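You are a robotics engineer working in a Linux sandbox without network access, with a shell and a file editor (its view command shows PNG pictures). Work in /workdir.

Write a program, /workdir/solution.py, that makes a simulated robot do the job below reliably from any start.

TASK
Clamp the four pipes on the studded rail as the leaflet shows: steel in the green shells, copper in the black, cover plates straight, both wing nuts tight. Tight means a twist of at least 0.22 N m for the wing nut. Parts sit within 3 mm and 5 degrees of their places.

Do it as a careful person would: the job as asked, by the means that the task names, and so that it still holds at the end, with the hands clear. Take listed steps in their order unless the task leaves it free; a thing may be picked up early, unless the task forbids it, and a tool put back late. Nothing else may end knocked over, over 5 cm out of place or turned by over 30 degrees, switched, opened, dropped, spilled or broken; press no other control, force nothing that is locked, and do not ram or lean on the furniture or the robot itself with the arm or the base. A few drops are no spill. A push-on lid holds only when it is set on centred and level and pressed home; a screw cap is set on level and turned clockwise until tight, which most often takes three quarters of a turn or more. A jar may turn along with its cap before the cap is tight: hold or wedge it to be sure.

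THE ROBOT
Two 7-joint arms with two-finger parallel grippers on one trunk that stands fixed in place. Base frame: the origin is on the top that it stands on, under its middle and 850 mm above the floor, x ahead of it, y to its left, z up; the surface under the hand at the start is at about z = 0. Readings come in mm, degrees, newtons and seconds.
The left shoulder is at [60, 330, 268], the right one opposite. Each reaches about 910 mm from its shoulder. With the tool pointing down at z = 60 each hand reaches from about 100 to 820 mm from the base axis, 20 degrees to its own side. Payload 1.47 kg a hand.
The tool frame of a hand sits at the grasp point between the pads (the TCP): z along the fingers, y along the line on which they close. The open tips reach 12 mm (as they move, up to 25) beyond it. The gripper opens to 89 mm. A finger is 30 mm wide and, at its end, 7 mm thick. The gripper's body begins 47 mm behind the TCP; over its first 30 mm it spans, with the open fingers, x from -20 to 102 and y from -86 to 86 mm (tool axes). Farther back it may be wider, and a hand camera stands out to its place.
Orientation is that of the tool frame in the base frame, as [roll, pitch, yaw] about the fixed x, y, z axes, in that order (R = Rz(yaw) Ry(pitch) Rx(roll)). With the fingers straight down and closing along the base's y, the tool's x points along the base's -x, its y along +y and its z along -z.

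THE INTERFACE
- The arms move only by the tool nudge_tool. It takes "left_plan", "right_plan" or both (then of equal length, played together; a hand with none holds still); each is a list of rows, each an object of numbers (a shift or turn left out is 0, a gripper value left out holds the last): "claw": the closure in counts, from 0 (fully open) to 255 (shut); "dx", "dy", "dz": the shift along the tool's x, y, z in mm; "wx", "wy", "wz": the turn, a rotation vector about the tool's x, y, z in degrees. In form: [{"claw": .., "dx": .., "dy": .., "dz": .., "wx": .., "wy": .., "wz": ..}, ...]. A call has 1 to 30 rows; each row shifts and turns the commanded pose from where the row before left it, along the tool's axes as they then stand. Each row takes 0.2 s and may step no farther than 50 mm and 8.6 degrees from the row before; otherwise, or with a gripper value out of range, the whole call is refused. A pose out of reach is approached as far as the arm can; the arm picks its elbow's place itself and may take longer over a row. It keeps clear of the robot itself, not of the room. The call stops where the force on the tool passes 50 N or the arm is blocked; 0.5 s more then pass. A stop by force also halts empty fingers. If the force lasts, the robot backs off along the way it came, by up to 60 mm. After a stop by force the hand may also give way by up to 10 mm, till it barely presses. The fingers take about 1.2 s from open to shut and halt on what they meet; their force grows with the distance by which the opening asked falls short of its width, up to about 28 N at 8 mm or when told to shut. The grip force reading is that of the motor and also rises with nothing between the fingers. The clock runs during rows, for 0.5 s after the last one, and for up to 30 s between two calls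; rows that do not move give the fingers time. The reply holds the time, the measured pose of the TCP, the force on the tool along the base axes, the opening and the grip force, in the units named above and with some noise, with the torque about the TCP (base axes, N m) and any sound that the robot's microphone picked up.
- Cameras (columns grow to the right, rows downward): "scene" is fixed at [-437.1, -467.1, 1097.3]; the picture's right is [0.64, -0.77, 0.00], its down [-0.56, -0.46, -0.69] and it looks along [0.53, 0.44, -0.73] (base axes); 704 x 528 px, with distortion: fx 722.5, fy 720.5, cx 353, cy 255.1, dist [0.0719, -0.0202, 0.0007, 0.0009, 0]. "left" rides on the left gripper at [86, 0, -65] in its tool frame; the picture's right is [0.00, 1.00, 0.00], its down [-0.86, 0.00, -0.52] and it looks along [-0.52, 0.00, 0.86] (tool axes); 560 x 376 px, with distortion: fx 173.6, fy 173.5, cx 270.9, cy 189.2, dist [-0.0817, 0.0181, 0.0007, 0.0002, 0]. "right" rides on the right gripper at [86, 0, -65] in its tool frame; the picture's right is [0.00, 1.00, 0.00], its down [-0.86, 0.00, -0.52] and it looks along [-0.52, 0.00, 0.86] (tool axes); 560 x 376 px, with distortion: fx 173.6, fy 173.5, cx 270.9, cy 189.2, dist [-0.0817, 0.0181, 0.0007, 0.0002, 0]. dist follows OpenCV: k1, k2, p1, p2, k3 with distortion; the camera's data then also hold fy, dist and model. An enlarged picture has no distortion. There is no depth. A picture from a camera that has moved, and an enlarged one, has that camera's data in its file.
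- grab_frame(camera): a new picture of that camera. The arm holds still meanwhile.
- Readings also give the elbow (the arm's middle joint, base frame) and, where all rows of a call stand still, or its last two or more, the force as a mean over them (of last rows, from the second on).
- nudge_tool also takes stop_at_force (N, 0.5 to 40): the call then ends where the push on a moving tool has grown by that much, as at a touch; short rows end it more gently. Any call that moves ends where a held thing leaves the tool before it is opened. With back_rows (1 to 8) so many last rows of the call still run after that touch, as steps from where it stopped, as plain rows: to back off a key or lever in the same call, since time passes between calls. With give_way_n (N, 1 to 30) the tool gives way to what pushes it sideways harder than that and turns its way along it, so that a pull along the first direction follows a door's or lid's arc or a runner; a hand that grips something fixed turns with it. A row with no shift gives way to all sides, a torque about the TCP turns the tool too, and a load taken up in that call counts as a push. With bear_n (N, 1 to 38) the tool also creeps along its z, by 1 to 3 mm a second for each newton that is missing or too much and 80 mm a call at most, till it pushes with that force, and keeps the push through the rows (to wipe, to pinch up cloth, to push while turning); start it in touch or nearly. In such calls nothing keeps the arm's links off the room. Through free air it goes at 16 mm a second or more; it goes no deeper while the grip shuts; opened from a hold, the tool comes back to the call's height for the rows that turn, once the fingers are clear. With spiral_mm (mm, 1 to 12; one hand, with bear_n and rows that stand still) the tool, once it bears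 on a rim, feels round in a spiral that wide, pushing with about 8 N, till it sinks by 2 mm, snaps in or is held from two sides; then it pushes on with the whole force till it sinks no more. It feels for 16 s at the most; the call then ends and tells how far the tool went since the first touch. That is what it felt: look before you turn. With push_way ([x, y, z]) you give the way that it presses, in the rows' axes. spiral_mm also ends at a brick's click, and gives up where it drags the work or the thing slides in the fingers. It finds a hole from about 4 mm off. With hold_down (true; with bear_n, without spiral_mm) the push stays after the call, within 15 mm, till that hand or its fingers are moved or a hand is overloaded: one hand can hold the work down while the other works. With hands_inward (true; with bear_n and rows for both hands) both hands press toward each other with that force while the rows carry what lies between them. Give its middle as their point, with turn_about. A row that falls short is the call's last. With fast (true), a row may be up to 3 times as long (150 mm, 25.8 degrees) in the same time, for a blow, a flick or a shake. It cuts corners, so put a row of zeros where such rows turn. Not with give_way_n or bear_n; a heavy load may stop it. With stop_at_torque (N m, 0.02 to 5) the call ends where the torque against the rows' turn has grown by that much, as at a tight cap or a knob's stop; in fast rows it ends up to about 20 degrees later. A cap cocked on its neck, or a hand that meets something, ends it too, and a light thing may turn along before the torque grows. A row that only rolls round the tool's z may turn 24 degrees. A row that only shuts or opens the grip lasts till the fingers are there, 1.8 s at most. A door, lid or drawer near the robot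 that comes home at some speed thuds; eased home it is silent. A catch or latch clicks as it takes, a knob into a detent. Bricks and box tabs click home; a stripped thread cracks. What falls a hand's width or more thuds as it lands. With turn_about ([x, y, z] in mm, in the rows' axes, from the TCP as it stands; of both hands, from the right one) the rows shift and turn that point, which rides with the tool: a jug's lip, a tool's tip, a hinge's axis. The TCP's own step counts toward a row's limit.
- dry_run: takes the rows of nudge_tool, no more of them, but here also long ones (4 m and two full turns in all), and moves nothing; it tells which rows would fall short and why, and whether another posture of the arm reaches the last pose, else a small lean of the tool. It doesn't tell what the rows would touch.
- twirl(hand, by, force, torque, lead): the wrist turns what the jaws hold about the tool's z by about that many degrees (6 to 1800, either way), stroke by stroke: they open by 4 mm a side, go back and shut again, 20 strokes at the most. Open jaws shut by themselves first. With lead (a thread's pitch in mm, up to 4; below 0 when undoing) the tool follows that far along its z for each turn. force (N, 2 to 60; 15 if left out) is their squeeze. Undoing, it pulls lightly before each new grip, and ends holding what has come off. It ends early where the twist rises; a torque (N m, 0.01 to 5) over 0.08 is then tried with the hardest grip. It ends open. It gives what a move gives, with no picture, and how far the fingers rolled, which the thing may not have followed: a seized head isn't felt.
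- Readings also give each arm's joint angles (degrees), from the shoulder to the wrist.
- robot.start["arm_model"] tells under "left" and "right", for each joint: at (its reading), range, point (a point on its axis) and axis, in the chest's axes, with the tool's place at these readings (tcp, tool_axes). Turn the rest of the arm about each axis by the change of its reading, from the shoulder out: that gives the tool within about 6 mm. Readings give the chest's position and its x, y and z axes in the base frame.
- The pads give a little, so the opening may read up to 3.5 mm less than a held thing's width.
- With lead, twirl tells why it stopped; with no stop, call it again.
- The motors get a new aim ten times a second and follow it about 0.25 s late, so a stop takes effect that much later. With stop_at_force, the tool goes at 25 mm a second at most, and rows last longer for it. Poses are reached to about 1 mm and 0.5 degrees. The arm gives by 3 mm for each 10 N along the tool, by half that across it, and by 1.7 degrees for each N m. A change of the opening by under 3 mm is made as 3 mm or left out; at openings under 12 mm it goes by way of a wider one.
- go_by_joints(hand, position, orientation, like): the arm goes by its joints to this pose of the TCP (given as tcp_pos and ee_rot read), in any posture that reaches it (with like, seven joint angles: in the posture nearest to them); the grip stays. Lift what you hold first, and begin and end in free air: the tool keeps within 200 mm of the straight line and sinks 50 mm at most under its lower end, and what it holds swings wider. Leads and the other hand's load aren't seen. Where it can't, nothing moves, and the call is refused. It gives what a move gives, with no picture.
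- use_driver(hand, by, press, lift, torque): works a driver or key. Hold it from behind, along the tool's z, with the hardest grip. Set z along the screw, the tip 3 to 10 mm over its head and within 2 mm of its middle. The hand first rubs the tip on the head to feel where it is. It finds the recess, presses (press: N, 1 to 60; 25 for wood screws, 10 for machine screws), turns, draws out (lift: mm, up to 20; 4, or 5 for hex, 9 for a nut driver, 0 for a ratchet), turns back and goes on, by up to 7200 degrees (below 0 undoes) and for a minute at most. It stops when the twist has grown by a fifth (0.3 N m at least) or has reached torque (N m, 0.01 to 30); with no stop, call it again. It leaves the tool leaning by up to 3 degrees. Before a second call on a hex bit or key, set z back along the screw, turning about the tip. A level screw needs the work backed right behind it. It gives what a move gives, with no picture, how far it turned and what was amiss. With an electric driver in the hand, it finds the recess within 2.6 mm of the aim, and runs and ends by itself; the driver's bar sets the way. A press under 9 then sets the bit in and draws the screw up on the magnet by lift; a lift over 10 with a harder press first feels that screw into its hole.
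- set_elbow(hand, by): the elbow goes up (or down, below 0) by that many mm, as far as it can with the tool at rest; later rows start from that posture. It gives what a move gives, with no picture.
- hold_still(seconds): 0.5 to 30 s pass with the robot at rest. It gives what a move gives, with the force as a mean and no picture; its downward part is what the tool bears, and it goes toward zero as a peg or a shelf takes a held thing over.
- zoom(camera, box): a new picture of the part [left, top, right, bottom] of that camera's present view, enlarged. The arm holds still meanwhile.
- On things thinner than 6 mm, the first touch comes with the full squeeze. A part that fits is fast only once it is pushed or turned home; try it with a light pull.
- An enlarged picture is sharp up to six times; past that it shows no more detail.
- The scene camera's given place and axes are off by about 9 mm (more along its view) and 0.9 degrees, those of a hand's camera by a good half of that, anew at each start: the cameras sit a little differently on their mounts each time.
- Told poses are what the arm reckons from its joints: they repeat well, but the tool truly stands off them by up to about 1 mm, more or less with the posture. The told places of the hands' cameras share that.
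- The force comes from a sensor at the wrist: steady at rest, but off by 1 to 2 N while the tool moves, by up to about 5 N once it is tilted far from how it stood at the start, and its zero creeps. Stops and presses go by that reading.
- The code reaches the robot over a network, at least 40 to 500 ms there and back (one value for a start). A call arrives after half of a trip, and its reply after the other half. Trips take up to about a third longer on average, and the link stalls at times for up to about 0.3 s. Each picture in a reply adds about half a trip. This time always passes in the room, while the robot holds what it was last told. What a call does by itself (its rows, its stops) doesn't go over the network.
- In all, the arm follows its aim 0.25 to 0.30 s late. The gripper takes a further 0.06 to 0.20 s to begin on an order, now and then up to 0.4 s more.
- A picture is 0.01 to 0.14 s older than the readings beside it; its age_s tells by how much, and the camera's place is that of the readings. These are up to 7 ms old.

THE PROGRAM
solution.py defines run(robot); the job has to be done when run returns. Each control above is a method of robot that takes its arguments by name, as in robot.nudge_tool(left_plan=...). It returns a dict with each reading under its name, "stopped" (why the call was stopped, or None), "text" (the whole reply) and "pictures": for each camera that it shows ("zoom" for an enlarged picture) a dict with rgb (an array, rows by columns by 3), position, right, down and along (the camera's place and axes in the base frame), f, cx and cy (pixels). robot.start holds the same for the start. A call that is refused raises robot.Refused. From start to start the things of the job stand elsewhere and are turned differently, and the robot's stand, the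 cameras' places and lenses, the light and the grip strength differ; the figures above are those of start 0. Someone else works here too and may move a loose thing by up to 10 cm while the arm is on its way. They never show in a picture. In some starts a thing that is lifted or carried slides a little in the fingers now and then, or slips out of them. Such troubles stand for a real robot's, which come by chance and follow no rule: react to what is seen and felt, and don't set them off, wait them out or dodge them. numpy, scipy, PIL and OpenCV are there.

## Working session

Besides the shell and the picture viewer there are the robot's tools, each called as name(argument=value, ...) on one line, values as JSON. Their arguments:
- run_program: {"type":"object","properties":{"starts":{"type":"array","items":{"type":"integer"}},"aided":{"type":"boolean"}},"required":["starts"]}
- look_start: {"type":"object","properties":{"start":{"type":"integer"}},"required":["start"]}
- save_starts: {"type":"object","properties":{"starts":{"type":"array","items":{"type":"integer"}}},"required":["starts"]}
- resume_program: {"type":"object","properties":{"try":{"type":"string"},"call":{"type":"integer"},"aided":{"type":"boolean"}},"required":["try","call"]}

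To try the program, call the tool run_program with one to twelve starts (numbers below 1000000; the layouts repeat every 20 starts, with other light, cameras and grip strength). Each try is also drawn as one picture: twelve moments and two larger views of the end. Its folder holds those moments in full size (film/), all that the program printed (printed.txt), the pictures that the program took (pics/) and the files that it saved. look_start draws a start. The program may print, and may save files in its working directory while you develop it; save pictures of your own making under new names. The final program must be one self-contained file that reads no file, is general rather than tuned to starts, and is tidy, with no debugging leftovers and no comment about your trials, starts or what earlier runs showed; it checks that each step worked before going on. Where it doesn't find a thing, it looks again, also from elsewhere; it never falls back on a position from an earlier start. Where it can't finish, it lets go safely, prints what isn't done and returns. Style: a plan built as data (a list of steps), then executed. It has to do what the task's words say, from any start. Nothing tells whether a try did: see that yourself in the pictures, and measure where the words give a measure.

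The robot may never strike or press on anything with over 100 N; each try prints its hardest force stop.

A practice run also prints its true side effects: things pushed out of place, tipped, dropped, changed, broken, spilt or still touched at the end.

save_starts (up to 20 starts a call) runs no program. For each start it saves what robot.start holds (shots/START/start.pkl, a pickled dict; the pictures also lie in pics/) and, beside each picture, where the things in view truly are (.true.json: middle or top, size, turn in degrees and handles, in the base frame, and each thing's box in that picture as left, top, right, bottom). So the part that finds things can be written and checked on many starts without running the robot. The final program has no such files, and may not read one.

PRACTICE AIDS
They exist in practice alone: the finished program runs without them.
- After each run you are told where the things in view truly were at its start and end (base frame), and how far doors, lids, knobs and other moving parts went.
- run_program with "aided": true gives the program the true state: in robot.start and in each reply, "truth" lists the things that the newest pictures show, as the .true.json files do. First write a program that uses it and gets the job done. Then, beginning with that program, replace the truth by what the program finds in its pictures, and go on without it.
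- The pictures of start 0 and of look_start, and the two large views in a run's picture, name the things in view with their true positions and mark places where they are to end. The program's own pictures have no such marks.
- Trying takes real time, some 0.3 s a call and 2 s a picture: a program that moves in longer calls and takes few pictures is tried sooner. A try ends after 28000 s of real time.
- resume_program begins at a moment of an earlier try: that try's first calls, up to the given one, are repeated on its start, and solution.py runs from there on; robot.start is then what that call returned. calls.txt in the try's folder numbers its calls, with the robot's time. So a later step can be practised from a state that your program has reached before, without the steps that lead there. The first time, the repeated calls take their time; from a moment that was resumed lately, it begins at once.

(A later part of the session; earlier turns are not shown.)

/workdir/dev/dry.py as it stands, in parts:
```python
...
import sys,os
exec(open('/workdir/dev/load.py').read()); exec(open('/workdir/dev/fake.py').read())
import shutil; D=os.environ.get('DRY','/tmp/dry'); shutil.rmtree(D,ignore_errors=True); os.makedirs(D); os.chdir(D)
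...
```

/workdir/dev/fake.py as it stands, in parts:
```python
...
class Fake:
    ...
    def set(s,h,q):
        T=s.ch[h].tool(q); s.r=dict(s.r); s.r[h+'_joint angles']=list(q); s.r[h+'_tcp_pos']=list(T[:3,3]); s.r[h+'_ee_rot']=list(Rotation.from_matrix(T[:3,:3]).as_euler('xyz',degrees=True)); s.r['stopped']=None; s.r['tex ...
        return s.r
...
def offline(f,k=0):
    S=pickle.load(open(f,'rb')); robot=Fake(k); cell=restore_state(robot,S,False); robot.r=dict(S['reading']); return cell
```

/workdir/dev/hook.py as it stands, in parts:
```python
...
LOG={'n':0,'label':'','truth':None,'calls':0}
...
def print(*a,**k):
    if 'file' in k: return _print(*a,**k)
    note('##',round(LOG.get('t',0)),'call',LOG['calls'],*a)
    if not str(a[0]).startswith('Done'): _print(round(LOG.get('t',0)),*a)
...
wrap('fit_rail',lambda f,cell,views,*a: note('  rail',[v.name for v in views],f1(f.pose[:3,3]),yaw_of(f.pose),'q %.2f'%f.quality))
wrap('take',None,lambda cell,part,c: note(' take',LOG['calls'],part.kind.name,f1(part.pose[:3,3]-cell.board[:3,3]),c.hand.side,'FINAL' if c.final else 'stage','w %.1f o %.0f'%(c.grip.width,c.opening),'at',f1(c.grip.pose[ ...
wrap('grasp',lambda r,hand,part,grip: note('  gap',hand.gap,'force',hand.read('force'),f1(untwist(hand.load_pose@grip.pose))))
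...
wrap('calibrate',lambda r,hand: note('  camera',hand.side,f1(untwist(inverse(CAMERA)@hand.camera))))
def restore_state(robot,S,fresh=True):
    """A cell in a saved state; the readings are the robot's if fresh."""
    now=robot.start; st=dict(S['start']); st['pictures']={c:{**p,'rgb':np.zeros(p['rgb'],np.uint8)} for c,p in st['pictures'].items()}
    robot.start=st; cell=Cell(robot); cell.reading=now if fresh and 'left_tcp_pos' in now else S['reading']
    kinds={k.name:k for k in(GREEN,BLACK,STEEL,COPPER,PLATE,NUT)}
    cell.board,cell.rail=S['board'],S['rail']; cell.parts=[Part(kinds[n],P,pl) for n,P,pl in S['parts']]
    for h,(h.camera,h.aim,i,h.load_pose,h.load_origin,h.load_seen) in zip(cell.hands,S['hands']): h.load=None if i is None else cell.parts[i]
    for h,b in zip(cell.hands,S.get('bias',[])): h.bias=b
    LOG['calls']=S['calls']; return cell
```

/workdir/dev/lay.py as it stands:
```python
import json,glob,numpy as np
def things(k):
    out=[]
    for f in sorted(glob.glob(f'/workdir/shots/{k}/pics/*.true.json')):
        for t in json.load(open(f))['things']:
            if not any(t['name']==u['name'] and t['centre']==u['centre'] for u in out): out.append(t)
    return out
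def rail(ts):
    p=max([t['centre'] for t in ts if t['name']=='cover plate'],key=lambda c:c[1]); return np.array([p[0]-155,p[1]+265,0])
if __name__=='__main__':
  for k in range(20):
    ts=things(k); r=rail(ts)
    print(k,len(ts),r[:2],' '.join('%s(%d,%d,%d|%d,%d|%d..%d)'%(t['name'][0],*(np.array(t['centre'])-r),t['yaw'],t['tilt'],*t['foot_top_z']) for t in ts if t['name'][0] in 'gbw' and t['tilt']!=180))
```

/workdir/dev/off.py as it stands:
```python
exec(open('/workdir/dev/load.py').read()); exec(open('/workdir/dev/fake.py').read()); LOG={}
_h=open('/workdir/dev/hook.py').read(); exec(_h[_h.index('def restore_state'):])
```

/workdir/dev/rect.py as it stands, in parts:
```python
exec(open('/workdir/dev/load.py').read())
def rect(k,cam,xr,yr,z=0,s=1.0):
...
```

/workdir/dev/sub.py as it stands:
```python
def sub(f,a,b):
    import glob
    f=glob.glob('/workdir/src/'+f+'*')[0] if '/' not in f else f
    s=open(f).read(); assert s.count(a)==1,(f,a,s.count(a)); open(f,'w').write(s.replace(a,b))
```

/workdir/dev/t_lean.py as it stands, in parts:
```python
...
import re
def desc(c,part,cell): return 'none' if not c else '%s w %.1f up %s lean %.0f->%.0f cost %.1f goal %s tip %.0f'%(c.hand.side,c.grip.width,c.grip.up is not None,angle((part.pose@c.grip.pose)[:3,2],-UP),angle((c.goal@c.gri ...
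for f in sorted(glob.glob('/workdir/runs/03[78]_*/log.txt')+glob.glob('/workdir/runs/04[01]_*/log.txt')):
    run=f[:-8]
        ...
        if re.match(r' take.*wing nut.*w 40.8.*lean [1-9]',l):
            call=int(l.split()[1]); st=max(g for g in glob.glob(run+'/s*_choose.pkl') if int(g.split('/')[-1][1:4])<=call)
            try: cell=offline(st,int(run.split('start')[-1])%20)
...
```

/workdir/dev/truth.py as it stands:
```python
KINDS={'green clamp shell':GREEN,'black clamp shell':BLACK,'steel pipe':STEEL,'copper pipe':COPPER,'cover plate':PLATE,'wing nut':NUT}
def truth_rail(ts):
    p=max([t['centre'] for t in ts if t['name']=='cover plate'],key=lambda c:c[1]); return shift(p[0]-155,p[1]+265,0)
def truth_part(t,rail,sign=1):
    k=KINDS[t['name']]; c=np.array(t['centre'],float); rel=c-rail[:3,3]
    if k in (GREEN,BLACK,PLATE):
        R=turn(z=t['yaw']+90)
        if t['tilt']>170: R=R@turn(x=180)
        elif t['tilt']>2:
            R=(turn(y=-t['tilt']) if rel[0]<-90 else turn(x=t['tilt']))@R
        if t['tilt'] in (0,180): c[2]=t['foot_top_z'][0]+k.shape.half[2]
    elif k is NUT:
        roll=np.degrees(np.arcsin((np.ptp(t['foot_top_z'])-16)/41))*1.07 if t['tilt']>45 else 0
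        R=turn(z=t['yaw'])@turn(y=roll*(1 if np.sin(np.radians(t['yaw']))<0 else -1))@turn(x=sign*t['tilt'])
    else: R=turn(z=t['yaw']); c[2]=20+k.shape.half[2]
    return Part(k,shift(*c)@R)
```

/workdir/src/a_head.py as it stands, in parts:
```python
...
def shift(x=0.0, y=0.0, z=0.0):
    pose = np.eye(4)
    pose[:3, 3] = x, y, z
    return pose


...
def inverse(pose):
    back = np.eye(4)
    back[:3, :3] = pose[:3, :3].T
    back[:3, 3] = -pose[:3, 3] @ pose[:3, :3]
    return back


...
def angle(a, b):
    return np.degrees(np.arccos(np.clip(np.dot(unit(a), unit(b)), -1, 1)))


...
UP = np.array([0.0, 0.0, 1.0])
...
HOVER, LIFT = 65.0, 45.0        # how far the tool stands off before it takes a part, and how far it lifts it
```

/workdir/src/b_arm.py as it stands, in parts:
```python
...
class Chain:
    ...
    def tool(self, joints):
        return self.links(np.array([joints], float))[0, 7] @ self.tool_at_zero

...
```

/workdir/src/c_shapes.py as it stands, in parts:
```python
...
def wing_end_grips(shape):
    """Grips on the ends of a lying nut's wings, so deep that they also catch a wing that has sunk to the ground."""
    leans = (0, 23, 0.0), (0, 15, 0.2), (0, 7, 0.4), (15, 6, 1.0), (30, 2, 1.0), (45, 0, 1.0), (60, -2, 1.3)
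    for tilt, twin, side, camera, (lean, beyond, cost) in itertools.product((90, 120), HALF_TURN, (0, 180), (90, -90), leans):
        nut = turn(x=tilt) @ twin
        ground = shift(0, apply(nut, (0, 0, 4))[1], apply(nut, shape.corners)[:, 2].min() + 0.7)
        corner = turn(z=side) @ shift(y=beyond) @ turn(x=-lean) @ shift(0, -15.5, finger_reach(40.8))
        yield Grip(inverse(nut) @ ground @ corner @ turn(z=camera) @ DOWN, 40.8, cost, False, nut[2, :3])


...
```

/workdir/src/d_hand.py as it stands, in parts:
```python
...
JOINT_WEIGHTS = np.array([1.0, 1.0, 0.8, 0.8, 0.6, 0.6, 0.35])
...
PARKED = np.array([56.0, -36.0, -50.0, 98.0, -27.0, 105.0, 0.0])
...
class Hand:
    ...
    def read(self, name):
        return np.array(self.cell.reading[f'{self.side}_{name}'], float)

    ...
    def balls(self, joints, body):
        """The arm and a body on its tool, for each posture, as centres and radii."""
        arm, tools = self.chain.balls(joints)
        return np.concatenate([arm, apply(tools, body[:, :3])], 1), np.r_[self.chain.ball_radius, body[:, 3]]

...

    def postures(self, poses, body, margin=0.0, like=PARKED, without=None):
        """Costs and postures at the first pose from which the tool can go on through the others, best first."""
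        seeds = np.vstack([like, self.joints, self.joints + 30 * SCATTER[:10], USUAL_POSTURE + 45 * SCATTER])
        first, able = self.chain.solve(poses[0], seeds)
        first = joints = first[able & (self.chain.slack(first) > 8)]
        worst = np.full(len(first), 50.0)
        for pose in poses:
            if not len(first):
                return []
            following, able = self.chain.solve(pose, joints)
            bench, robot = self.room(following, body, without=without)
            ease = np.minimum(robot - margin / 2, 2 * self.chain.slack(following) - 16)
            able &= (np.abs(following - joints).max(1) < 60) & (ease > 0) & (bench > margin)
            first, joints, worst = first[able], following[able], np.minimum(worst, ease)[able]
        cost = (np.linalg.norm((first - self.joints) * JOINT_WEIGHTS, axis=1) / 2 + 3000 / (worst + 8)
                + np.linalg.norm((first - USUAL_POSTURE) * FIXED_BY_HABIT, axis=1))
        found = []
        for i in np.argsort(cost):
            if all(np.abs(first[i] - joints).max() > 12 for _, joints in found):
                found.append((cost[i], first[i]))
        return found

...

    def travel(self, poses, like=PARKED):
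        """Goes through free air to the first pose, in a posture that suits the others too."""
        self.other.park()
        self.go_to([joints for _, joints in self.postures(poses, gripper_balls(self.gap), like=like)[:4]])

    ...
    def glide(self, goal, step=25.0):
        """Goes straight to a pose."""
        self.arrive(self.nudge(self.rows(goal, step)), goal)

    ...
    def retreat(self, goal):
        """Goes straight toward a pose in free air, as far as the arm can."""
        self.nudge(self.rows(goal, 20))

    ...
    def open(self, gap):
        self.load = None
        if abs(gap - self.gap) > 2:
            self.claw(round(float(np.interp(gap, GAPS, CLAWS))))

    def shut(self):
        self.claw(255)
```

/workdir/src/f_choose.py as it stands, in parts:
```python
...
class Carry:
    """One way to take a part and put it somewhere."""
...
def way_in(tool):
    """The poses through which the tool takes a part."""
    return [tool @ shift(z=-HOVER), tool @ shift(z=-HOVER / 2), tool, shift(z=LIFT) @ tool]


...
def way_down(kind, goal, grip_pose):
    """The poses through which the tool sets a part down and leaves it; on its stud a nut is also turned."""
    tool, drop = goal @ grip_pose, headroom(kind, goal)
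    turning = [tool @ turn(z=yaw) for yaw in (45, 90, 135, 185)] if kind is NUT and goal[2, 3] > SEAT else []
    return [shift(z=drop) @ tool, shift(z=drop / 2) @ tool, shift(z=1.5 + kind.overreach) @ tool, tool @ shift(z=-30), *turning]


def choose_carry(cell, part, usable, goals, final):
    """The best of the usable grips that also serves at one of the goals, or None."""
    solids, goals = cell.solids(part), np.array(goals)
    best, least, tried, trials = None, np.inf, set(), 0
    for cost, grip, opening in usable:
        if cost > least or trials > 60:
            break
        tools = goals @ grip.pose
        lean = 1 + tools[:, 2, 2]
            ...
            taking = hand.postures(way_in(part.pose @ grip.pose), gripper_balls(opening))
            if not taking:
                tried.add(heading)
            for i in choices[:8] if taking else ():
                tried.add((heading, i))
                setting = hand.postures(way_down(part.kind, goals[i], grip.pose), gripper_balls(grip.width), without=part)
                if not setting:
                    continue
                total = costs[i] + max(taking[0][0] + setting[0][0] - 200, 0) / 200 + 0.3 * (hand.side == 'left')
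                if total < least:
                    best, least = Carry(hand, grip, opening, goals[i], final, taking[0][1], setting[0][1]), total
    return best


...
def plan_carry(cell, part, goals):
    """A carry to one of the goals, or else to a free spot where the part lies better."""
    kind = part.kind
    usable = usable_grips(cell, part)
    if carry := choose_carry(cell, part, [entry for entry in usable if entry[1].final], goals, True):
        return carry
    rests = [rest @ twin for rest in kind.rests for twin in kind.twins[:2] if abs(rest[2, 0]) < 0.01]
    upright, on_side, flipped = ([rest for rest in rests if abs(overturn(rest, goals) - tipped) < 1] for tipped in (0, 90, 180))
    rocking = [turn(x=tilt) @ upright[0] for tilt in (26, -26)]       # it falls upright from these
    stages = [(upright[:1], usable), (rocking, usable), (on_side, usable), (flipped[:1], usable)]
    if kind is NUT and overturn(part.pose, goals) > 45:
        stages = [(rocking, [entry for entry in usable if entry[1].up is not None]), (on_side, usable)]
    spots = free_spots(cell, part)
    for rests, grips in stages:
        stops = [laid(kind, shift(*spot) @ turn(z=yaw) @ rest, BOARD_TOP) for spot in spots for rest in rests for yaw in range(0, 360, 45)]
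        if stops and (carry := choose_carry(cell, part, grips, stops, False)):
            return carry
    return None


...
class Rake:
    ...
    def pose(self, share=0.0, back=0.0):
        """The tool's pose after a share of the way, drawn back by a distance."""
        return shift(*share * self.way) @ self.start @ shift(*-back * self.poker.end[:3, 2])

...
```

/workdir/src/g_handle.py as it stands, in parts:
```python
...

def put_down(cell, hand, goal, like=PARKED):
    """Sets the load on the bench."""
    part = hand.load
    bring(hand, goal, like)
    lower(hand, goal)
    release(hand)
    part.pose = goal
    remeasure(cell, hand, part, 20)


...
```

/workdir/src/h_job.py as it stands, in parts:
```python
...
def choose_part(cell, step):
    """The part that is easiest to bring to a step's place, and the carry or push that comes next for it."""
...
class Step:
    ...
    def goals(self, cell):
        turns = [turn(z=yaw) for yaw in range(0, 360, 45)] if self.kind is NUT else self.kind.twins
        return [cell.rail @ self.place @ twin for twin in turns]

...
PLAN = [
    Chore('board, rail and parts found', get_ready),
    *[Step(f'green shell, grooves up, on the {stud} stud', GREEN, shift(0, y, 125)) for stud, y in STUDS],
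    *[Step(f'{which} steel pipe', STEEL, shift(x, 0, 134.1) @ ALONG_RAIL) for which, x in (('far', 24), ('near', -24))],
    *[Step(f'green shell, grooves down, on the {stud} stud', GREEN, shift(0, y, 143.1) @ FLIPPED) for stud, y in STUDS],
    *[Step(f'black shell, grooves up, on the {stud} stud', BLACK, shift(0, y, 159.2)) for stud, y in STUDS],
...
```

```bash
cd /workdir && cp -r src /tmp/src_041 && mkdir -p bak && cp -r src bak/src_041 && cat > dev/t_pair.py <<'E'
import os,sys
_l=open('/workdir/dev/load.py').read().replace('/workdir/src/',sys.argv[1]+'/'); exec(_l); exec(open('/workdir/dev/fake.py').read()); LOG={}
_h=open('/workdir/dev/hook.py').read(); exec(_h[_h.index('def restore_state'):])
def survey(*a): pass
steps=[s for s in PLAN if isinstance(s,Step)]
for run in sys.argv[2:]:
    for st in sorted(glob.glob('/workdir/runs/'+run+'/s*_choose.pkl')):
        cell=offline(st,int(run.split('start')[-1])%20); step=steps[sum(p.placed for p in cell.parts)]; t=time.process_time()
        try: part,c=choose_part(cell,step)
        except Trouble as e: print(run[-3:],st[-15:-11],'X',e); continue
        t=time.process_time()-t
        if isinstance(c,Rake): continue
        h=c.hand
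        try:
            h.open(c.opening); h.travel(way_in(part.pose@c.grip.pose),c.taking); tool=part.pose@c.grip.pose; h.glide(tool); LOG['width']=c.grip.width; h.shut(); h.load,h.load_pose=part,inverse(c.grip.pose)
            h.retreat(shift(z=LIFT)@h.aim); Q=[h.joints]; sw=h.swing
            h.swing=lambda a,b: (Q.append(b),cell.__setattr__('reading',cell.robot.set(h.side,b)))
            h.travel(way_down(part.kind,c.goal,c.grip.pose),c.setting)
            Q=np.vstack([np.linspace(a,b,12) for a,b in zip(Q,Q[1:])]); P=h.chain.balls(Q)[1][:,:3,3]
            print(run[-3:],st[-15:-11],part.kind.name.split()[0],h.side[0],'F' if c.final else 's','w %.1f'%c.grip.width,'cost %.1f'%c.grip.cost,'lean %.0f'%angle(tool[:3,2],-UP),'z %.0f'%P[:,2].max(),'len %.0f'%np.linalg.norm(np.diff(P,axis=0),axis=1).sum(),'jl %.0f'%np.linalg.norm(np.diff(Q,axis=0)*JOINT_WEIGHTS,axis=1).sum(),'t %.1f'%t,flush=True)
        except Trouble as e: print(run[-3:],st[-15:-11],'X',e)
E
cat > /tmp/e.py <<'E'
exec(open('dev/sub.py').read())
sub('c_',"(15, 6, 1.0), (30, 2, 1.0), (45, 0, 1.0), (60, -2, 1.3)","(15, 6, 4.0), (30, 2, 4.0), (45, 0, 4.0), (60, -2, 4.3)")
sub('f_',"""        stages = [(rocking, [entry for entry in usable if entry[1].up is not None]), (on_side, usable)]""",
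"""        stages = [(rocking, [entry for entry in usable if entry[1].up is not None and entry[1].cost < 1]), (on_side, usable)]""")
sub('f_',"""                total = costs[i] + max(taking[0][0] + setting[0][0] - 200, 0) / 200 + 0.3 * (hand.side == 'left')
                if total < least:
                    best, least = Carry(hand, grip, opening, goals[i], final, taking[0][1], setting[0][1]), total
""","""                effort, first, last = easiest_pair(taking, setting)
                total = costs[i] + max(effort - 290, 0) / 200 + 0.3 * (hand.side == 'left')
                if total < least:
                    best, least = Carry(hand, grip, opening, goals[i], final, first, last), total
""")
sub('f_',"""def choose_carry(""",'''def easiest_pair(taking, setting):
    """The effort of a carry and its postures at both ends; a short way counts most, since the load may slip on it."""
    pairs = [(a + b + np.linalg.norm((first - last) * JOINT_WEIGHTS), first, last) for a, first in taking for b, last in setting]
    return min(pairs, key=lambda pair: pair[0])


def choose_carry(''')
sub('d_',"""    def postures(self, poses, body, margin=0.0, like=PARKED, without=None):
        \"\"\"Costs and postures at the first pose from which the tool can go on through the others, best first.\"\"\"
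        seeds = np.vstack([like, self.joints,""","""    def postures(self, poses, body, margin=0.0, like=None, without=None):
        \"\"\"Costs and postures at the first pose from which the tool can go on through the others, best first.\"\"\"
        like = self.joints if like is None else like
        seeds = np.vstack([like, PARKED,""")
sub('d_',"np.linalg.norm((first - self.joints) * JOINT_WEIGHTS, axis=1) / 2","np.linalg.norm((first - like) * JOINT_WEIGHTS, axis=1) / 2")
sub('d_',"def travel(self, poses, like=PARKED)","def travel(self, poses, like=None)")
sub('g_',"def put_down(cell, hand, goal, like=PARKED)","def put_down(cell, hand, goal, like=None)")
E
python3 /tmp/e.py; grep -n "PARKED" src/*.py; R="041_start176 041_start169 041_start163 041_start172 041_start164"; (timeout 560 python3 dev/t_pair.py /tmp/src_041 $R > /tmp/pair_old.txt 2>&1 &  timeout 560 python3 dev/t_pair.py /workdir/src $R > /tmp/pair_new.txt 2>&1; wait); wc -l /tmp/pair_*.txt; paste /tmp/pair_old.txt /tmp/pair_new.txt | head -50
```

```text
src/d_hand.py:9:PARKED = np.array([56.0, -36.0, -50.0, 98.0, -27.0, 105.0, 0.0])
src/d_hand.py:120:    def room(self, joints, body, other_joints=PARKED, without=None):
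src/d_hand.py:135:        seeds = np.vstack([like, PARKED, self.joints + 30 * SCATTER[:10], USUAL_POSTURE + 45 * SCATTER])
src/d_hand.py:204:        if np.abs(self.joints - PARKED).max() > 10:
src/d_hand.py:205:            self.go_to([PARKED])
  119 /tmp/pair_new.txt
  119 /tmp/pair_old.txt
  238 total
176 s070 green r F w 30.0 cost 1.6 lean 15 z 313 len 471 jl 89 t 2.3	176 s070 green r F w 30.0 cost 1.6 lean 15 z 314 len 473 jl 89 t 2.3
176 s091 green r F w 30.0 cost 2.0 lean 0 z 250 len 278 jl 58 t 1.5	176 s091 green r F w 30.0 cost 1.6 lean 15 z 253 len 277 jl 73 t 0.8
176 s110 steel l F w 25.0 cost 1.2 lean 0 z 531 len 1238 jl 180 t 0.9	176 s110 steel l F w 25.0 cost 1.5 lean 15 z 378 len 604 jl 96 t 1.0
176 s135 steel l F w 25.0 cost 1.5 lean 15 z 378 len 664 jl 98 t 0.9	176 s135 steel l F w 25.0 cost 1.5 lean 15 z 378 len 664 jl 98 t 0.8
176 s152 green l F w 30.0 cost 1.4 lean 0 z 291 len 570 jl 150 t 1.5	176 s152 green l F w 30.0 cost 1.4 lean 0 z 321 len 588 jl 144 t 1.6
176 s169 green l F w 30.0 cost 1.4 lean 0 z 246 len 347 jl 69 t 0.7	176 s169 green l F w 30.0 cost 1.4 lean 0 z 243 len 326 jl 75 t 0.7
176 s186 black r F w 30.0 cost 1.3 lean 0 z 412 len 809 jl 112 t 0.7	176 s186 black r F w 30.0 cost 1.3 lean 0 z 414 len 814 jl 116 t 0.5
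176 s229 black r s w 68.0 cost 2.4 lean 30 z 94 len 136 jl 88 t 4.5	176 s229 black r s w 68.0 cost 2.4 lean 30 z 85 len 158 jl 69 t 3.5
176 s257 black r s w 68.0 cost 2.4 lean 30 z 94 len 136 jl 88 t 4.6	176 s257 black r s w 68.0 cost 2.4 lean 30 z 85 len 158 jl 69 t 3.4
176 s285 black r s w 68.0 cost 2.4 lean 30 z 94 len 136 jl 88 t 4.4	176 s285 black r s w 68.0 cost 2.4 lean 30 z 85 len 158 jl 69 t 3.5
176 s316 black r s w 68.0 cost 2.4 lean 30 z 93 len 140 jl 101 t 4.6	176 s316 black r s w 68.0 cost 2.4 lean 30 z 85 len 158 jl 69 t 4.6
176 s350 black r s w 68.0 cost 2.4 lean 30 z 90 len 143 jl 95 t 4.4	176 s350 black r s w 68.0 cost 2.4 lean 30 z 86 len 144 jl 69 t 4.5
176 s368 black r F w 30.0 cost 1.3 lean 0 z 256 len 293 jl 61 t 0.6	176 s368 black r F w 30.0 cost 1.3 lean 0 z 256 len 293 jl 51 t 0.6
176 s379 black r s w 68.0 cost 2.4 lean 30 z 91 len 142 jl 96 t 2.3	176 s379 black r s w 68.0 cost 2.4 lean 30 z 86 len 153 jl 77 t 2.3
176 s400 copper l F w 18.0 cost 1.2 lean 0 z 439 len 762 jl 109 t 0.6	176 s400 copper l F w 18.0 cost 1.2 lean 0 z 439 len 762 jl 109 t 0.3
176 s411 copper l F w 18.0 cost 1.2 lean 0 z 449 len 814 jl 112 t 0.3	176 s411 copper l F w 18.0 cost 1.2 lean 0 z 439 len 794 jl 110 t 0.3
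176 s418 copper l F w 18.0 cost 1.2 lean 0 z 428 len 761 jl 112 t 0.9	176 s418 copper l F w 18.0 cost 1.2 lean 0 z 427 len 759 jl 109 t 0.3
176 s439 copper l F w 18.0 cost 4.9 lean 30 z 541 len 1318 jl 228 t 0.3	176 s439 copper l F w 18.0 cost 4.9 lean 30 z 466 len 783 jl 149 t 0.3
176 s454 copper l F w 18.0 cost 4.9 lean 30 z 499 len 1240 jl 147 t 0.2	176 s454 copper l F w 18.0 cost 4.9 lean 30 z 499 len 1240 jl 147 t 0.3
176 s474 copper l F w 18.0 cost 1.2 lean 0 z 439 len 796 jl 113 t 0.8	176 s474 copper l F w 18.0 cost 1.2 lean 0 z 435 len 789 jl 112 t 0.3
176 s489 black l F w 68.0 cost 1.7 lean 0 z 328 len 613 jl 138 t 0.8	176 s489 black l F w 68.0 cost 1.7 lean 0 z 281 len 564 jl 113 t 0.8
176 s506 black r F w 68.0 cost 1.7 lean 0 z 243 len 394 jl 85 t 0.7	176 s506 black l F w 68.0 cost 1.7 lean 0 z 238 len 331 jl 72 t 0.7
176 s524 cover r F w 30.0 cost 1.2 lean 0 z 366 len 750 jl 103 t 0.6	176 s524 cover r F w 30.0 cost 1.2 lean 0 z 366 len 749 jl 103 t 0.5
176 s541 cover r F w 66.0 cost 1.9 lean 10 z 313 len 522 jl 129 t 0.2	176 s541 cover r F w 66.0 cost 1.9 lean 10 z 243 len 393 jl 63 t 0.2
176 s560 wing l s w 10.5 cost 3.1 lean 9 z 96 len 209 jl 60 t 2.4	176 s560 wing l s w 10.5 cost 3.1 lean 9 z 95 len 206 jl 54 t 1.2
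176 s579 wing r s w 40.8 cost 0.0 lean 0 z 127 len 127 jl 124 t 1.2	176 s579 wing r s w 40.8 cost 0.0 lean 0 z 87 len 28 jl 95 t 1.2
176 s599 wing l F w 3.8 cost 2.7 lean 0 z 271 len 451 jl 100 t 2.5	176 s599 wing l F w 3.8 cost 2.7 lean 0 z 280 len 461 jl 93 t 2.6
176 s685 wing r s w 20.9 cost 7.5 lean 60 z 364 len 666 jl 104 t 0.2	176 s685 wing r s w 20.9 cost 7.5 lean 60 z 189 len 364 jl 67 t 0.2
176 s707 wing r s w 40.8 cost 0.0 lean 0 z 172 len 215 jl 114 t 1.2	176 s707 wing r s w 40.8 cost 0.0 lean 0 z 172 len 215 jl 114 t 1.1
176 s728 wing l F w 3.8 cost 2.7 lean 0 z 267 len 265 jl 63 t 2.5	176 s728 wing l F w 3.8 cost 2.7 lean 0 z 267 len 271 jl 56 t 2.5
169 s059 green l F w 30.0 cost 1.6 lean 15 z 312 len 470 jl 82 t 1.8	169 s059 green r F w 30.0 cost 1.6 lean 15 z 300 len 445 jl 84 t 1.7
169 s079 green r F w 82.0 cost 3.6 lean 14 z 285 len 302 jl 58 t 0.4	169 s079 green r F w 82.0 cost 3.6 lean 14 z 240 len 280 jl 63 t 0.4
169 s101 steel l F w 25.0 cost 1.2 lean 0 z 375 len 592 jl 94 t 0.3	169 s101 steel l F w 25.0 cost 1.2 lean 0 z 375 len 593 jl 94 t 0.3
169 s126 steel l F w 25.0 cost 1.2 lean 0 z 375 len 658 jl 95 t 0.3	169 s126 steel l F w 25.0 cost 1.2 lean 0 z 375 len 658 jl 96 t 0.3
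169 s141 green l F w 30.0 cost 1.4 lean 0 z 257 len 530 jl 105 t 0.5	169 s141 green l F w 30.0 cost 1.4 lean 0 z 258 len 530 jl 104 t 0.5
169 s157 green l F w 30.0 cost 1.4 lean 0 z 246 len 348 jl 64 t 0.7	169 s157 green l F w 30.0 cost 1.4 lean 0 z 247 len 349 jl 65 t 0.7
169 s174 black r F w 68.0 cost 3.4 lean 15 z 351 len 789 jl 127 t 1.1	169 s174 black r F w 68.0 cost 3.4 lean 15 z 351 len 789 jl 127 t 1.1
169 s195 black r F w 30.0 cost 1.3 lean 0 z 258 len 592 jl 117 t 0.5	169 s195 black r F w 30.0 cost 1.3 lean 0 z 258 len 591 jl 117 t 0.5
169 s214 copper l F w 18.0 cost 1.2 lean 0 z 331 len 627 jl 89 t 0.3	169 s214 copper l F w 18.0 cost 1.2 lean 0 z 425 len 721 jl 99 t 0.3
169 s240 copper l F w 18.0 cost 1.2 lean 0 z 421 len 748 jl 103 t 0.3	169 s240 copper l F w 18.0 cost 1.2 lean 0 z 418 len 743 jl 103 t 0.3
169 s255 black r F w 68.0 cost 1.7 lean 0 z 319 len 721 jl 110 t 0.7	169 s255 black r F w 68.0 cost 1.7 lean 0 z 341 len 730 jl 106 t 0.8
169 s273 black r F w 68.0 cost 1.7 lean 0 z 290 len 433 jl 61 t 0.7	169 s273 black r F w 68.0 cost 1.7 lean 0 z 291 len 438 jl 62 t 0.8
169 s291 cover r F w 30.0 cost 1.2 lean 0 z 366 len 761 jl 96 t 0.5	169 s291 cover r F w 30.0 cost 1.2 lean 0 z 366 len 761 jl 96 t 0.5
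169 s310 cover r F w 66.0 cost 1.9 lean 10 z 243 len 395 jl 57 t 0.2	169 s310 cover r F w 66.0 cost 1.9 lean 10 z 243 len 395 jl 57 t 0.2
169 s324 X no cover plate is to be found	169 s324 X no cover plate is to be found
169 s348 wing r s w 40.8 cost 0.0 lean 0 z 526 len 1408 jl 241 t 1.0	169 s348 wing r s w 40.8 cost 0.0 lean 0 z 378 len 756 jl 110 t 1.0
169 s378 wing r s w 40.8 cost 0.0 lean 0 z 468 len 1414 jl 219 t 1.3	169 s378 wing r s w 40.8 cost 0.0 lean 0 z 105 len 134 jl 136 t 1.3
169 s397 wing r s w 40.8 cost 0.0 lean 0 z 487 len 1451 jl 244 t 2.7	169 s397 wing l s w 40.8 cost 0.0 lean 0 z 87 len 112 jl 69 t 1.3
169 s417 wing l F w 3.8 cost 2.7 lean 0 z 269 len 442 jl 92 t 2.7	169 s417 wing l F w 3.8 cost 2.7 lean 0 z 270 len 443 jl 91 t 2.9
169 s423 wing l s w 40.8 cost 0.0 lean 0 z 244 len 477 jl 136 t 1.3	169 s423 wing l s w 40.8 cost 0.0 lean 0 z 245 len 480 jl 136 t 1.3
```

```bash
cd /workdir && python3 - <<'E'
import numpy as np,re
for n in('old','new'):
    R=[l.split() for l in open(f'/tmp/pair_{n}.txt') if ' X ' not in l]
    g=lambda k: np.array([float(r[r.index(k,5)+1]) for r in R])
    print(n,len(R),'len mean %.0f'%g('len').mean(),'z>450',(g('z')>450).sum(),'len>1000',(g('len')>1000).sum(),'cost %.2f'%g('cost').mean(),'lean %.1f'%g('lean').mean(),'t %.1f'%g('t').mean(),'left',sum(r[3]=='l' for r in R))
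E
grep ' X ' /tmp/pair_*.txt; awk '{for(i=1;i<NF;i++) if($i=="len" && $(i+1)>900) print}' /tmp/pair_new.txt; grep -n -B3 -A12 'slipped out\|not where' runs/041_start176/log.txt | grep -v "^--" | cut -c1-200 | sed -n 1,90p
```

```text
old 117 len mean 602 z>450 13 len>1000 14 cost 1.66 lean 5.8 t 1.2 left 54
new 117 len mean 529 z>450 4 len>1000 5 cost 1.67 lean 6.3 t 1.1 left 57
/tmp/pair_new.txt:169 s324 X no cover plate is to be found
/tmp/pair_new.txt:172 s488 X no wing nut is to be found
/tmp/pair_old.txt:169 s324 X no cover plate is to be found
/tmp/pair_old.txt:172 s488 X no wing nut is to be found
176 s454 copper l F w 18.0 cost 4.9 lean 30 z 499 len 1240 jl 147 t 0.3
163 s197 black r F w 30.0 cost 2.0 lean 0 z 394 len 1004 jl 95 t 0.8
163 s203 black r F w 30.0 cost 1.6 lean 15 z 413 len 983 jl 114 t 0.2
163 s209 black r F w 30.0 cost 1.6 lean 15 z 412 len 989 jl 111 t 0.2
163 s214 black r F w 30.0 cost 1.6 lean 15 z 412 len 989 jl 112 t 0.2
163 s219 black r F w 30.0 cost 1.6 lean 15 z 413 len 989 jl 112 t 0.2
163 s386 wing r s w 40.8 cost 0.2 lean 0 z 612 len 1449 jl 292 t 1.1
163 s414 wing r s w 40.8 cost 0.0 lean 0 z 215 len 1004 jl 199 t 1.3
164 s401 wing r s w 40.8 cost 0.0 lean 0 z 547 len 1333 jl 255 t 1.1
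160- rake 305 black shell [  87.4 -140.    19.2] right by [ -60. -104.    0.] tool z [ 0.23  0.46 -0.86] y [-0.61 -0.62 -0.5 ] end [  67.4 -148.7   26.9] [ 0.23  0.46 -0.86] 
161-  identify ['v088_remeasure-r-black'] [  87. -140.   19.] -> [  87.2 -139.5   19.2] yaw 83.7 up [0. 0. 1.] q 0.62 err [-0.5  0.8  0.2] (yaw -6.0 tilt 0)
162-  identify ['v089_remeasure-r-black'] [  51. -203.   19.] -> [  86.8 -127.9   19.3] yaw 86.6 up [0. 0. 1.] q 0.11 err [ 1.1 18.4  0.3] (yaw -1.0 tilt 0)
163:## 533 call 316 black shell, grooves up, on the right stud: the black shell is not where it was
164-  identify ['v091_examine-r-black'] [69. -8. 20.] -> [41.1 -5.9 29. ] yaw 82.8 up [-0.04  0.98 -0.21] q 0.01 err [-44.6 140.4  10. ] (yaw -1.0 tilt 0)
165-  identify ['v092_examine-r-black'] [69. 61. 20.] -> [37.7 65.1 27. ] yaw 79.0 up [-0.  1. -0.] q 0.01 err [  37.     3.4 -132. ] (yaw -90.0 tilt 0)
166-  identify ['v093_examine-r-black'] [ 69. -71.  20.] -> [ 82.6 -95.8  27. ] yaw 86.0 up [-0.  1. -0.] q -0.17 err [-3.  50.5  8. ] (yaw -1.0 tilt 0)
167-  identify ['v095_examine-r-black'] [  87. -143.   20.] -> [  85.9 -146.5   19.2] yaw 88.8 up [ 0. -0.  1.] q 0.50 err [ 0.2 -0.2  0.2] (yaw -1.0 tilt 0)
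168-  identify ['v096_examine-r-black'] [  86. -147.   19.] -> [  85.8 -146.5   19.2] yaw 88.8 up [ 0. -0.  1.] q 0.48 err [ 0.2 -0.2  0.2] (yaw -1.0 tilt 0)
169- rake 326 black shell [  85.8 -146.5   19.2] right by [-15.  26.  -0.] tool z [ 0.65  0.39 -0.65] y [-0.67  0.69 -0.25] end [  97.6 -157.3   34.3] [ 0.65  0.39 -0.65] 
170-  identify ['v097_remeasure-r-black'] [  86. -146.   19.] -> [  86.2 -145.1   19.2] yaw 89.0 up [ 0. -0.  1.] q 0.58 err [0.5 1.2 0.2] (yaw -1.0 tilt 0)
171-  identify ['v098_remeasure-r-black'] [  77. -129.   19.] -> [  76.6 -121.1   19.2] yaw 88.5 up [0. 0. 1.] q 0.56 err [0.9 1.2 0.2] (yaw -2.0 tilt 0)
172-  raked to [  76.6 -121.1   19.2]
173- rake 339 black shell [  76.6 -121.1   19.2] right by [ -60. -104.    0.] tool z [ 0.26  0.53 -0.81] y [-0.18  0.85  0.49] end [  73.1 -137.9   27.7] [ 0.26  0.53 -0.81] 
174-  identify ['v099_remeasure-r-black'] [  77. -121.   19.] -> [  76.5 -121.7   19.2] yaw 88.2 up [ 0. -0.  1.] q 0.61 err [0.9 0.6 0.2] (yaw -2.0 tilt 0)
175-  identify ['v100_remeasure-r-black'] [  40. -184.   18.] -> [  70.3 -132.4   19.3] yaw 101.0 up [ 0. -0.  1.] q -0.05 err [-1.4  9.9  0.3] (yaw 8.0 tilt 0)
176:## 596 call 350 black shell, grooves up, on the right stud: the black shell is not where it was
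177-  identify ['v102_examine-r-black'] [  81. -134.   20.] -> [  72.3 -142.1   19.3] yaw 98.5 up [ 0. -0.  1.] q 0.54 err [0.7 0.2 0.3] (yaw 8.0 tilt 0)
178-  identify ['v103_examine-r-black'] [  72. -142.   19.] -> [  72.1 -141.9   19.3] yaw 98.5 up [ 0. -0.  1.] q 0.49 err [0.4 0.4 0.3] (yaw 8.0 tilt 0)
179- rake 355 black shell [  72.1 -141.9   19.3] left by [ -31. -116.    0.] tool z [ 0.46  0.44 -0.77] y [0.03 0.86 0.5 ] end [  87.5 -121.8   30.7] [ 0.46  0.44 -0.77] 
180-  identify ['v104_remeasure-l-black'] [  72. -142.   19.] -> [  71.1 -142.3   19.2] yaw 98.4 up [0. 0. 1.] q 0.63 err [-0.6 -0.   0.2] (yaw 8.0 tilt 0)
181-  identify ['v105_remeasure-l-black'] [  53. -213.   20.] -> [  47.7 -254.7   19.2] yaw 96.9 up [0. 0. 1.] q 0.67 err [-1.  -0.4  0.2] (yaw 8.0 tilt 0)
182-  raked to [  47.7 -254.7   19.2]
183- take 368 black shell [  47.7 -254.7   19.2] right FINAL w 30.0 o 46 at [ 0.  0. -2.] lean 0 -> 0 goal [  0.1 -62.5 159.2] tip 0
184-  identify ['v106_remeasure-r-black'] [  48. -255.   19.] -> [  48.4 -254.4   19.2] yaw 97.5 up [-0. -0.  1.] q 0.68 err [-0.2 -0.1  0.2] (yaw 8.0 tilt 0)
185-  gap 30.0 force [-0.4  0.1  0.3] [-0.   0.  -0.4  0.   0.2  0. ]
186-  in hand 107 [ 0.  -0.7  0.1] [ 0.2 -0.   0.1] gap 30.0 err [-0.2 -0.1  0.2] (yaw 7.0 tilt 0)
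187:## 652 call 379 black shell, grooves up, on the right stud: the black shell slipped out of the fingers
188-  identify ['v109_examine-r-black'] [  64. -257.   20.] -> [  60.8 -253.8   19.2] yaw 99.6 up [0. 0. 1.] q 0.60 err [ 0.2 -0.5  0.2] (yaw 10.0 tilt 0)
189- take 382 black shell [  60.8 -253.8   19.2] right FINAL w 30.0 o 46 at [ 0.  0. -2.] lean 0 -> 0 goal [  0.1 -62.5 159.2] tip 0
190-  identify ['v110_remeasure-r-black'] [  61. -254.   19.] -> [  60.3 -253.6   19.2] yaw 99.7 up [-0. -0.  1.] q 0.67 err [-0.4 -0.3  0.2] (yaw 10.0 tilt 0)
191-  gap 30.0 force [-0.4  0.1  0.1] [ 0.3  0.  -0.4  0.   0.1  0. ]
192-  in hand 111 [-0.1 -0.8  0.1] [ 0.2 -0.   0.1] gap 30.0 err [ 0.3 -0.3  0.3] (yaw 10.0 tilt 0)
193-  in hand 112 [-0.  -0.2  0.1] [-0.   0.   3.2] gap 30.0 err [-0.3  0.2  2.7] (yaw 90.0 tilt 0)
194-    move 396 {'bear_n': 4} [  0.5   0.3 -22.2] turn 0 gap 30 F [-0.4  0.1 -0.1] T [-0.02 -0.05  0.  ] 3.2s 
195-    move 397 {'bear_n': 4} [  0.    0.1 -25.8] turn 0 gap 30 F [-0.7  0.4  3.7] T [-0.03  0.13 -0.02] 5.1s 
196-  release at [  0.1 -62.1 159.3] [-0.7  0.4  3.7]
197-  on rail v113_measuremounted-r-black [ 0.2  0.7 -0.  -0.  -0.  -0.1] q 0.60 err [-0.6  0.5  0.2] (yaw 90.0 tilt 0)
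198-  rail ['v113_measuremounted-r-black'] [234.6 150.3  -0. ] 0.0 q 0.29
199-## 682 call 400 Done: black shell, grooves up, on the right stud
202-  identify ['v114_remeasure-l-copper'] [ 56. 354.  29.] -> [ 55.4 353.8  29. ] yaw -0.2 up [ 0. -0.  1.] q 0.71 err [-0.3  0.1 -0. ] (yaw 0.0 tilt 0)
203-  gap 17.6 force [-0.7 -0.2  0.2] [ 0.8  0.  -0.7  0.   0.1  0. ]
204-  in hand 114 [0. 0. 0.] [0. 0. 0.] gap 17.6 err [-0.3 -0.  -0. ] (yaw 0.0 tilt 0)
205:## 703 call 411 far copper pipe: the copper pipe slipped out of the fingers
206-  identify ['v116_examine-l-copper'] [ 54. 354.  29.] -> [ 62.  362.1  29. ] yaw 2.1 up [ 0. -0.  1.] q 0.01 err [-30.6 -17.6  -0. ] (yaw 0.0 tilt 150)
207-  identify ['v117_examine-l-copper'] [ 47. 382.  20.] -> [ 92.5 379.9  29. ] yaw -0.3 up [0. 0. 1.] q 0.42 err [-0.2  0.2  0. ] (yaw 0.0 tilt 150)
208- rake 415 copper pipe [ 92.5 379.9  29. ] left by [-30. -52.   0.] tool z [-0.74 -0.2  -0.65] y [ 0.39  0.66 -0.64] end [ 84.6 398.4  42.6] [-0.74 -0.2  -0.65] 
209-  identify ['v118_remeasure-l-copper'] [ 92. 380.  29.] -> [ 92.9 376.9  29. ] yaw -0.7 up [0. 0. 1.] q 0.15 err [ 0.2 -2.8  0. ] (yaw 0.0 tilt 150)
210:## 718 call 418 far copper pipe: the copper pipe is not where it was
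211-  identify ['v120_examine-l-copper'] [ 54. 354.  29.] -> [ 51.5 352.1  29. ] yaw 1.8 up [ 0. -0.  1.] q 0.01 err [-41.2 -27.6  -0. ] (yaw 0.0 tilt 150)
212-  identify ['v121_examine-l-copper'] [122. 379.  20.] -> [ 75.  379.8  29. ] yaw 3.0 up [0. 0. 1.] q 0.01 err [-17.7   0.1   0. ] (yaw 0.0 tilt 150)
213-  identify ['v122_examine-l-copper'] [ 23. 382.  20.] -> [ 56.4 404.2  29. ] yaw -179.3 up [0. 0. 1.] q 0.53 err [0.7 0.5 0. ] (yaw 0.0 tilt 0)
214-  identify ['v123_examine-l-copper'] [191. 379.  20.] -> [ 94.7 404.5  30.5] yaw 172.5 up [-0.02 -0.    1.  ] q 0.02 err [ 2.  24.8  1.5] (yaw 0.0 tilt 150)
215-  identify ['v125_examine-l-copper'] [ 54. 354.  29.] -> [ 61.6 362.8  29. ] yaw 2.8 up [ 0. -0.  1.] q 0.01 err [-31.1 -16.9  -0. ] (yaw 0.0 tilt 150)
216-  identify ['v126_examine-l-copper'] [ 41. 382.  20.] -> [ 93.  380.2  29. ] yaw 0.0 up [0. 0. 1.] q 0.43 err [0.4 0.5 0. ] (yaw 0.0 tilt 150)
217- rake 428 copper pipe [ 93.  380.2  29. ] left by [-42. -43.   0.] tool z [ 0.5   0.22 -0.84] y [-0.61 -0.59 -0.53] end [204.  404.   28.1] [ 0.5   0.22 -0.84] 
218-  identify ['v127_remeasure-l-copper'] [ 93. 380.  29.] -> [ 92.4 379.8  29. ] yaw 0.3 up [0. 0. 1.] q 0.66 err [-0.2  0.1  0. ] (yaw 0.0 tilt 150)
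219-    move 435 {'stop_at_force': 6} [-6.3 -4.5  0.3] turn 0 gap 0 F [-1.9  3.2  1.2] T [-0.09 -0.19 -0.06] 1.5s stopped in row 5 (left hand): the force on the tool changed by as much
220-  identify ['v128_remeasure-l-copper'] [ 89. 377.  29.] -> [ 88.5 375.8  29. ] yaw -0.0 up [0. 0. 1.] q 0.52 err [-0.1 -1.9 -0. ] (yaw -1.0 tilt 165)
221-  raked to [ 88.5 375.8  29. ]
222- take 439 copper pipe [ 88.5 375.8  29. ] left FINAL w 18.0 o 26 at [-18.9   0.    2.7] lean 30 -> 30 goal [ 20.    0.1 166.4] tip 0
```

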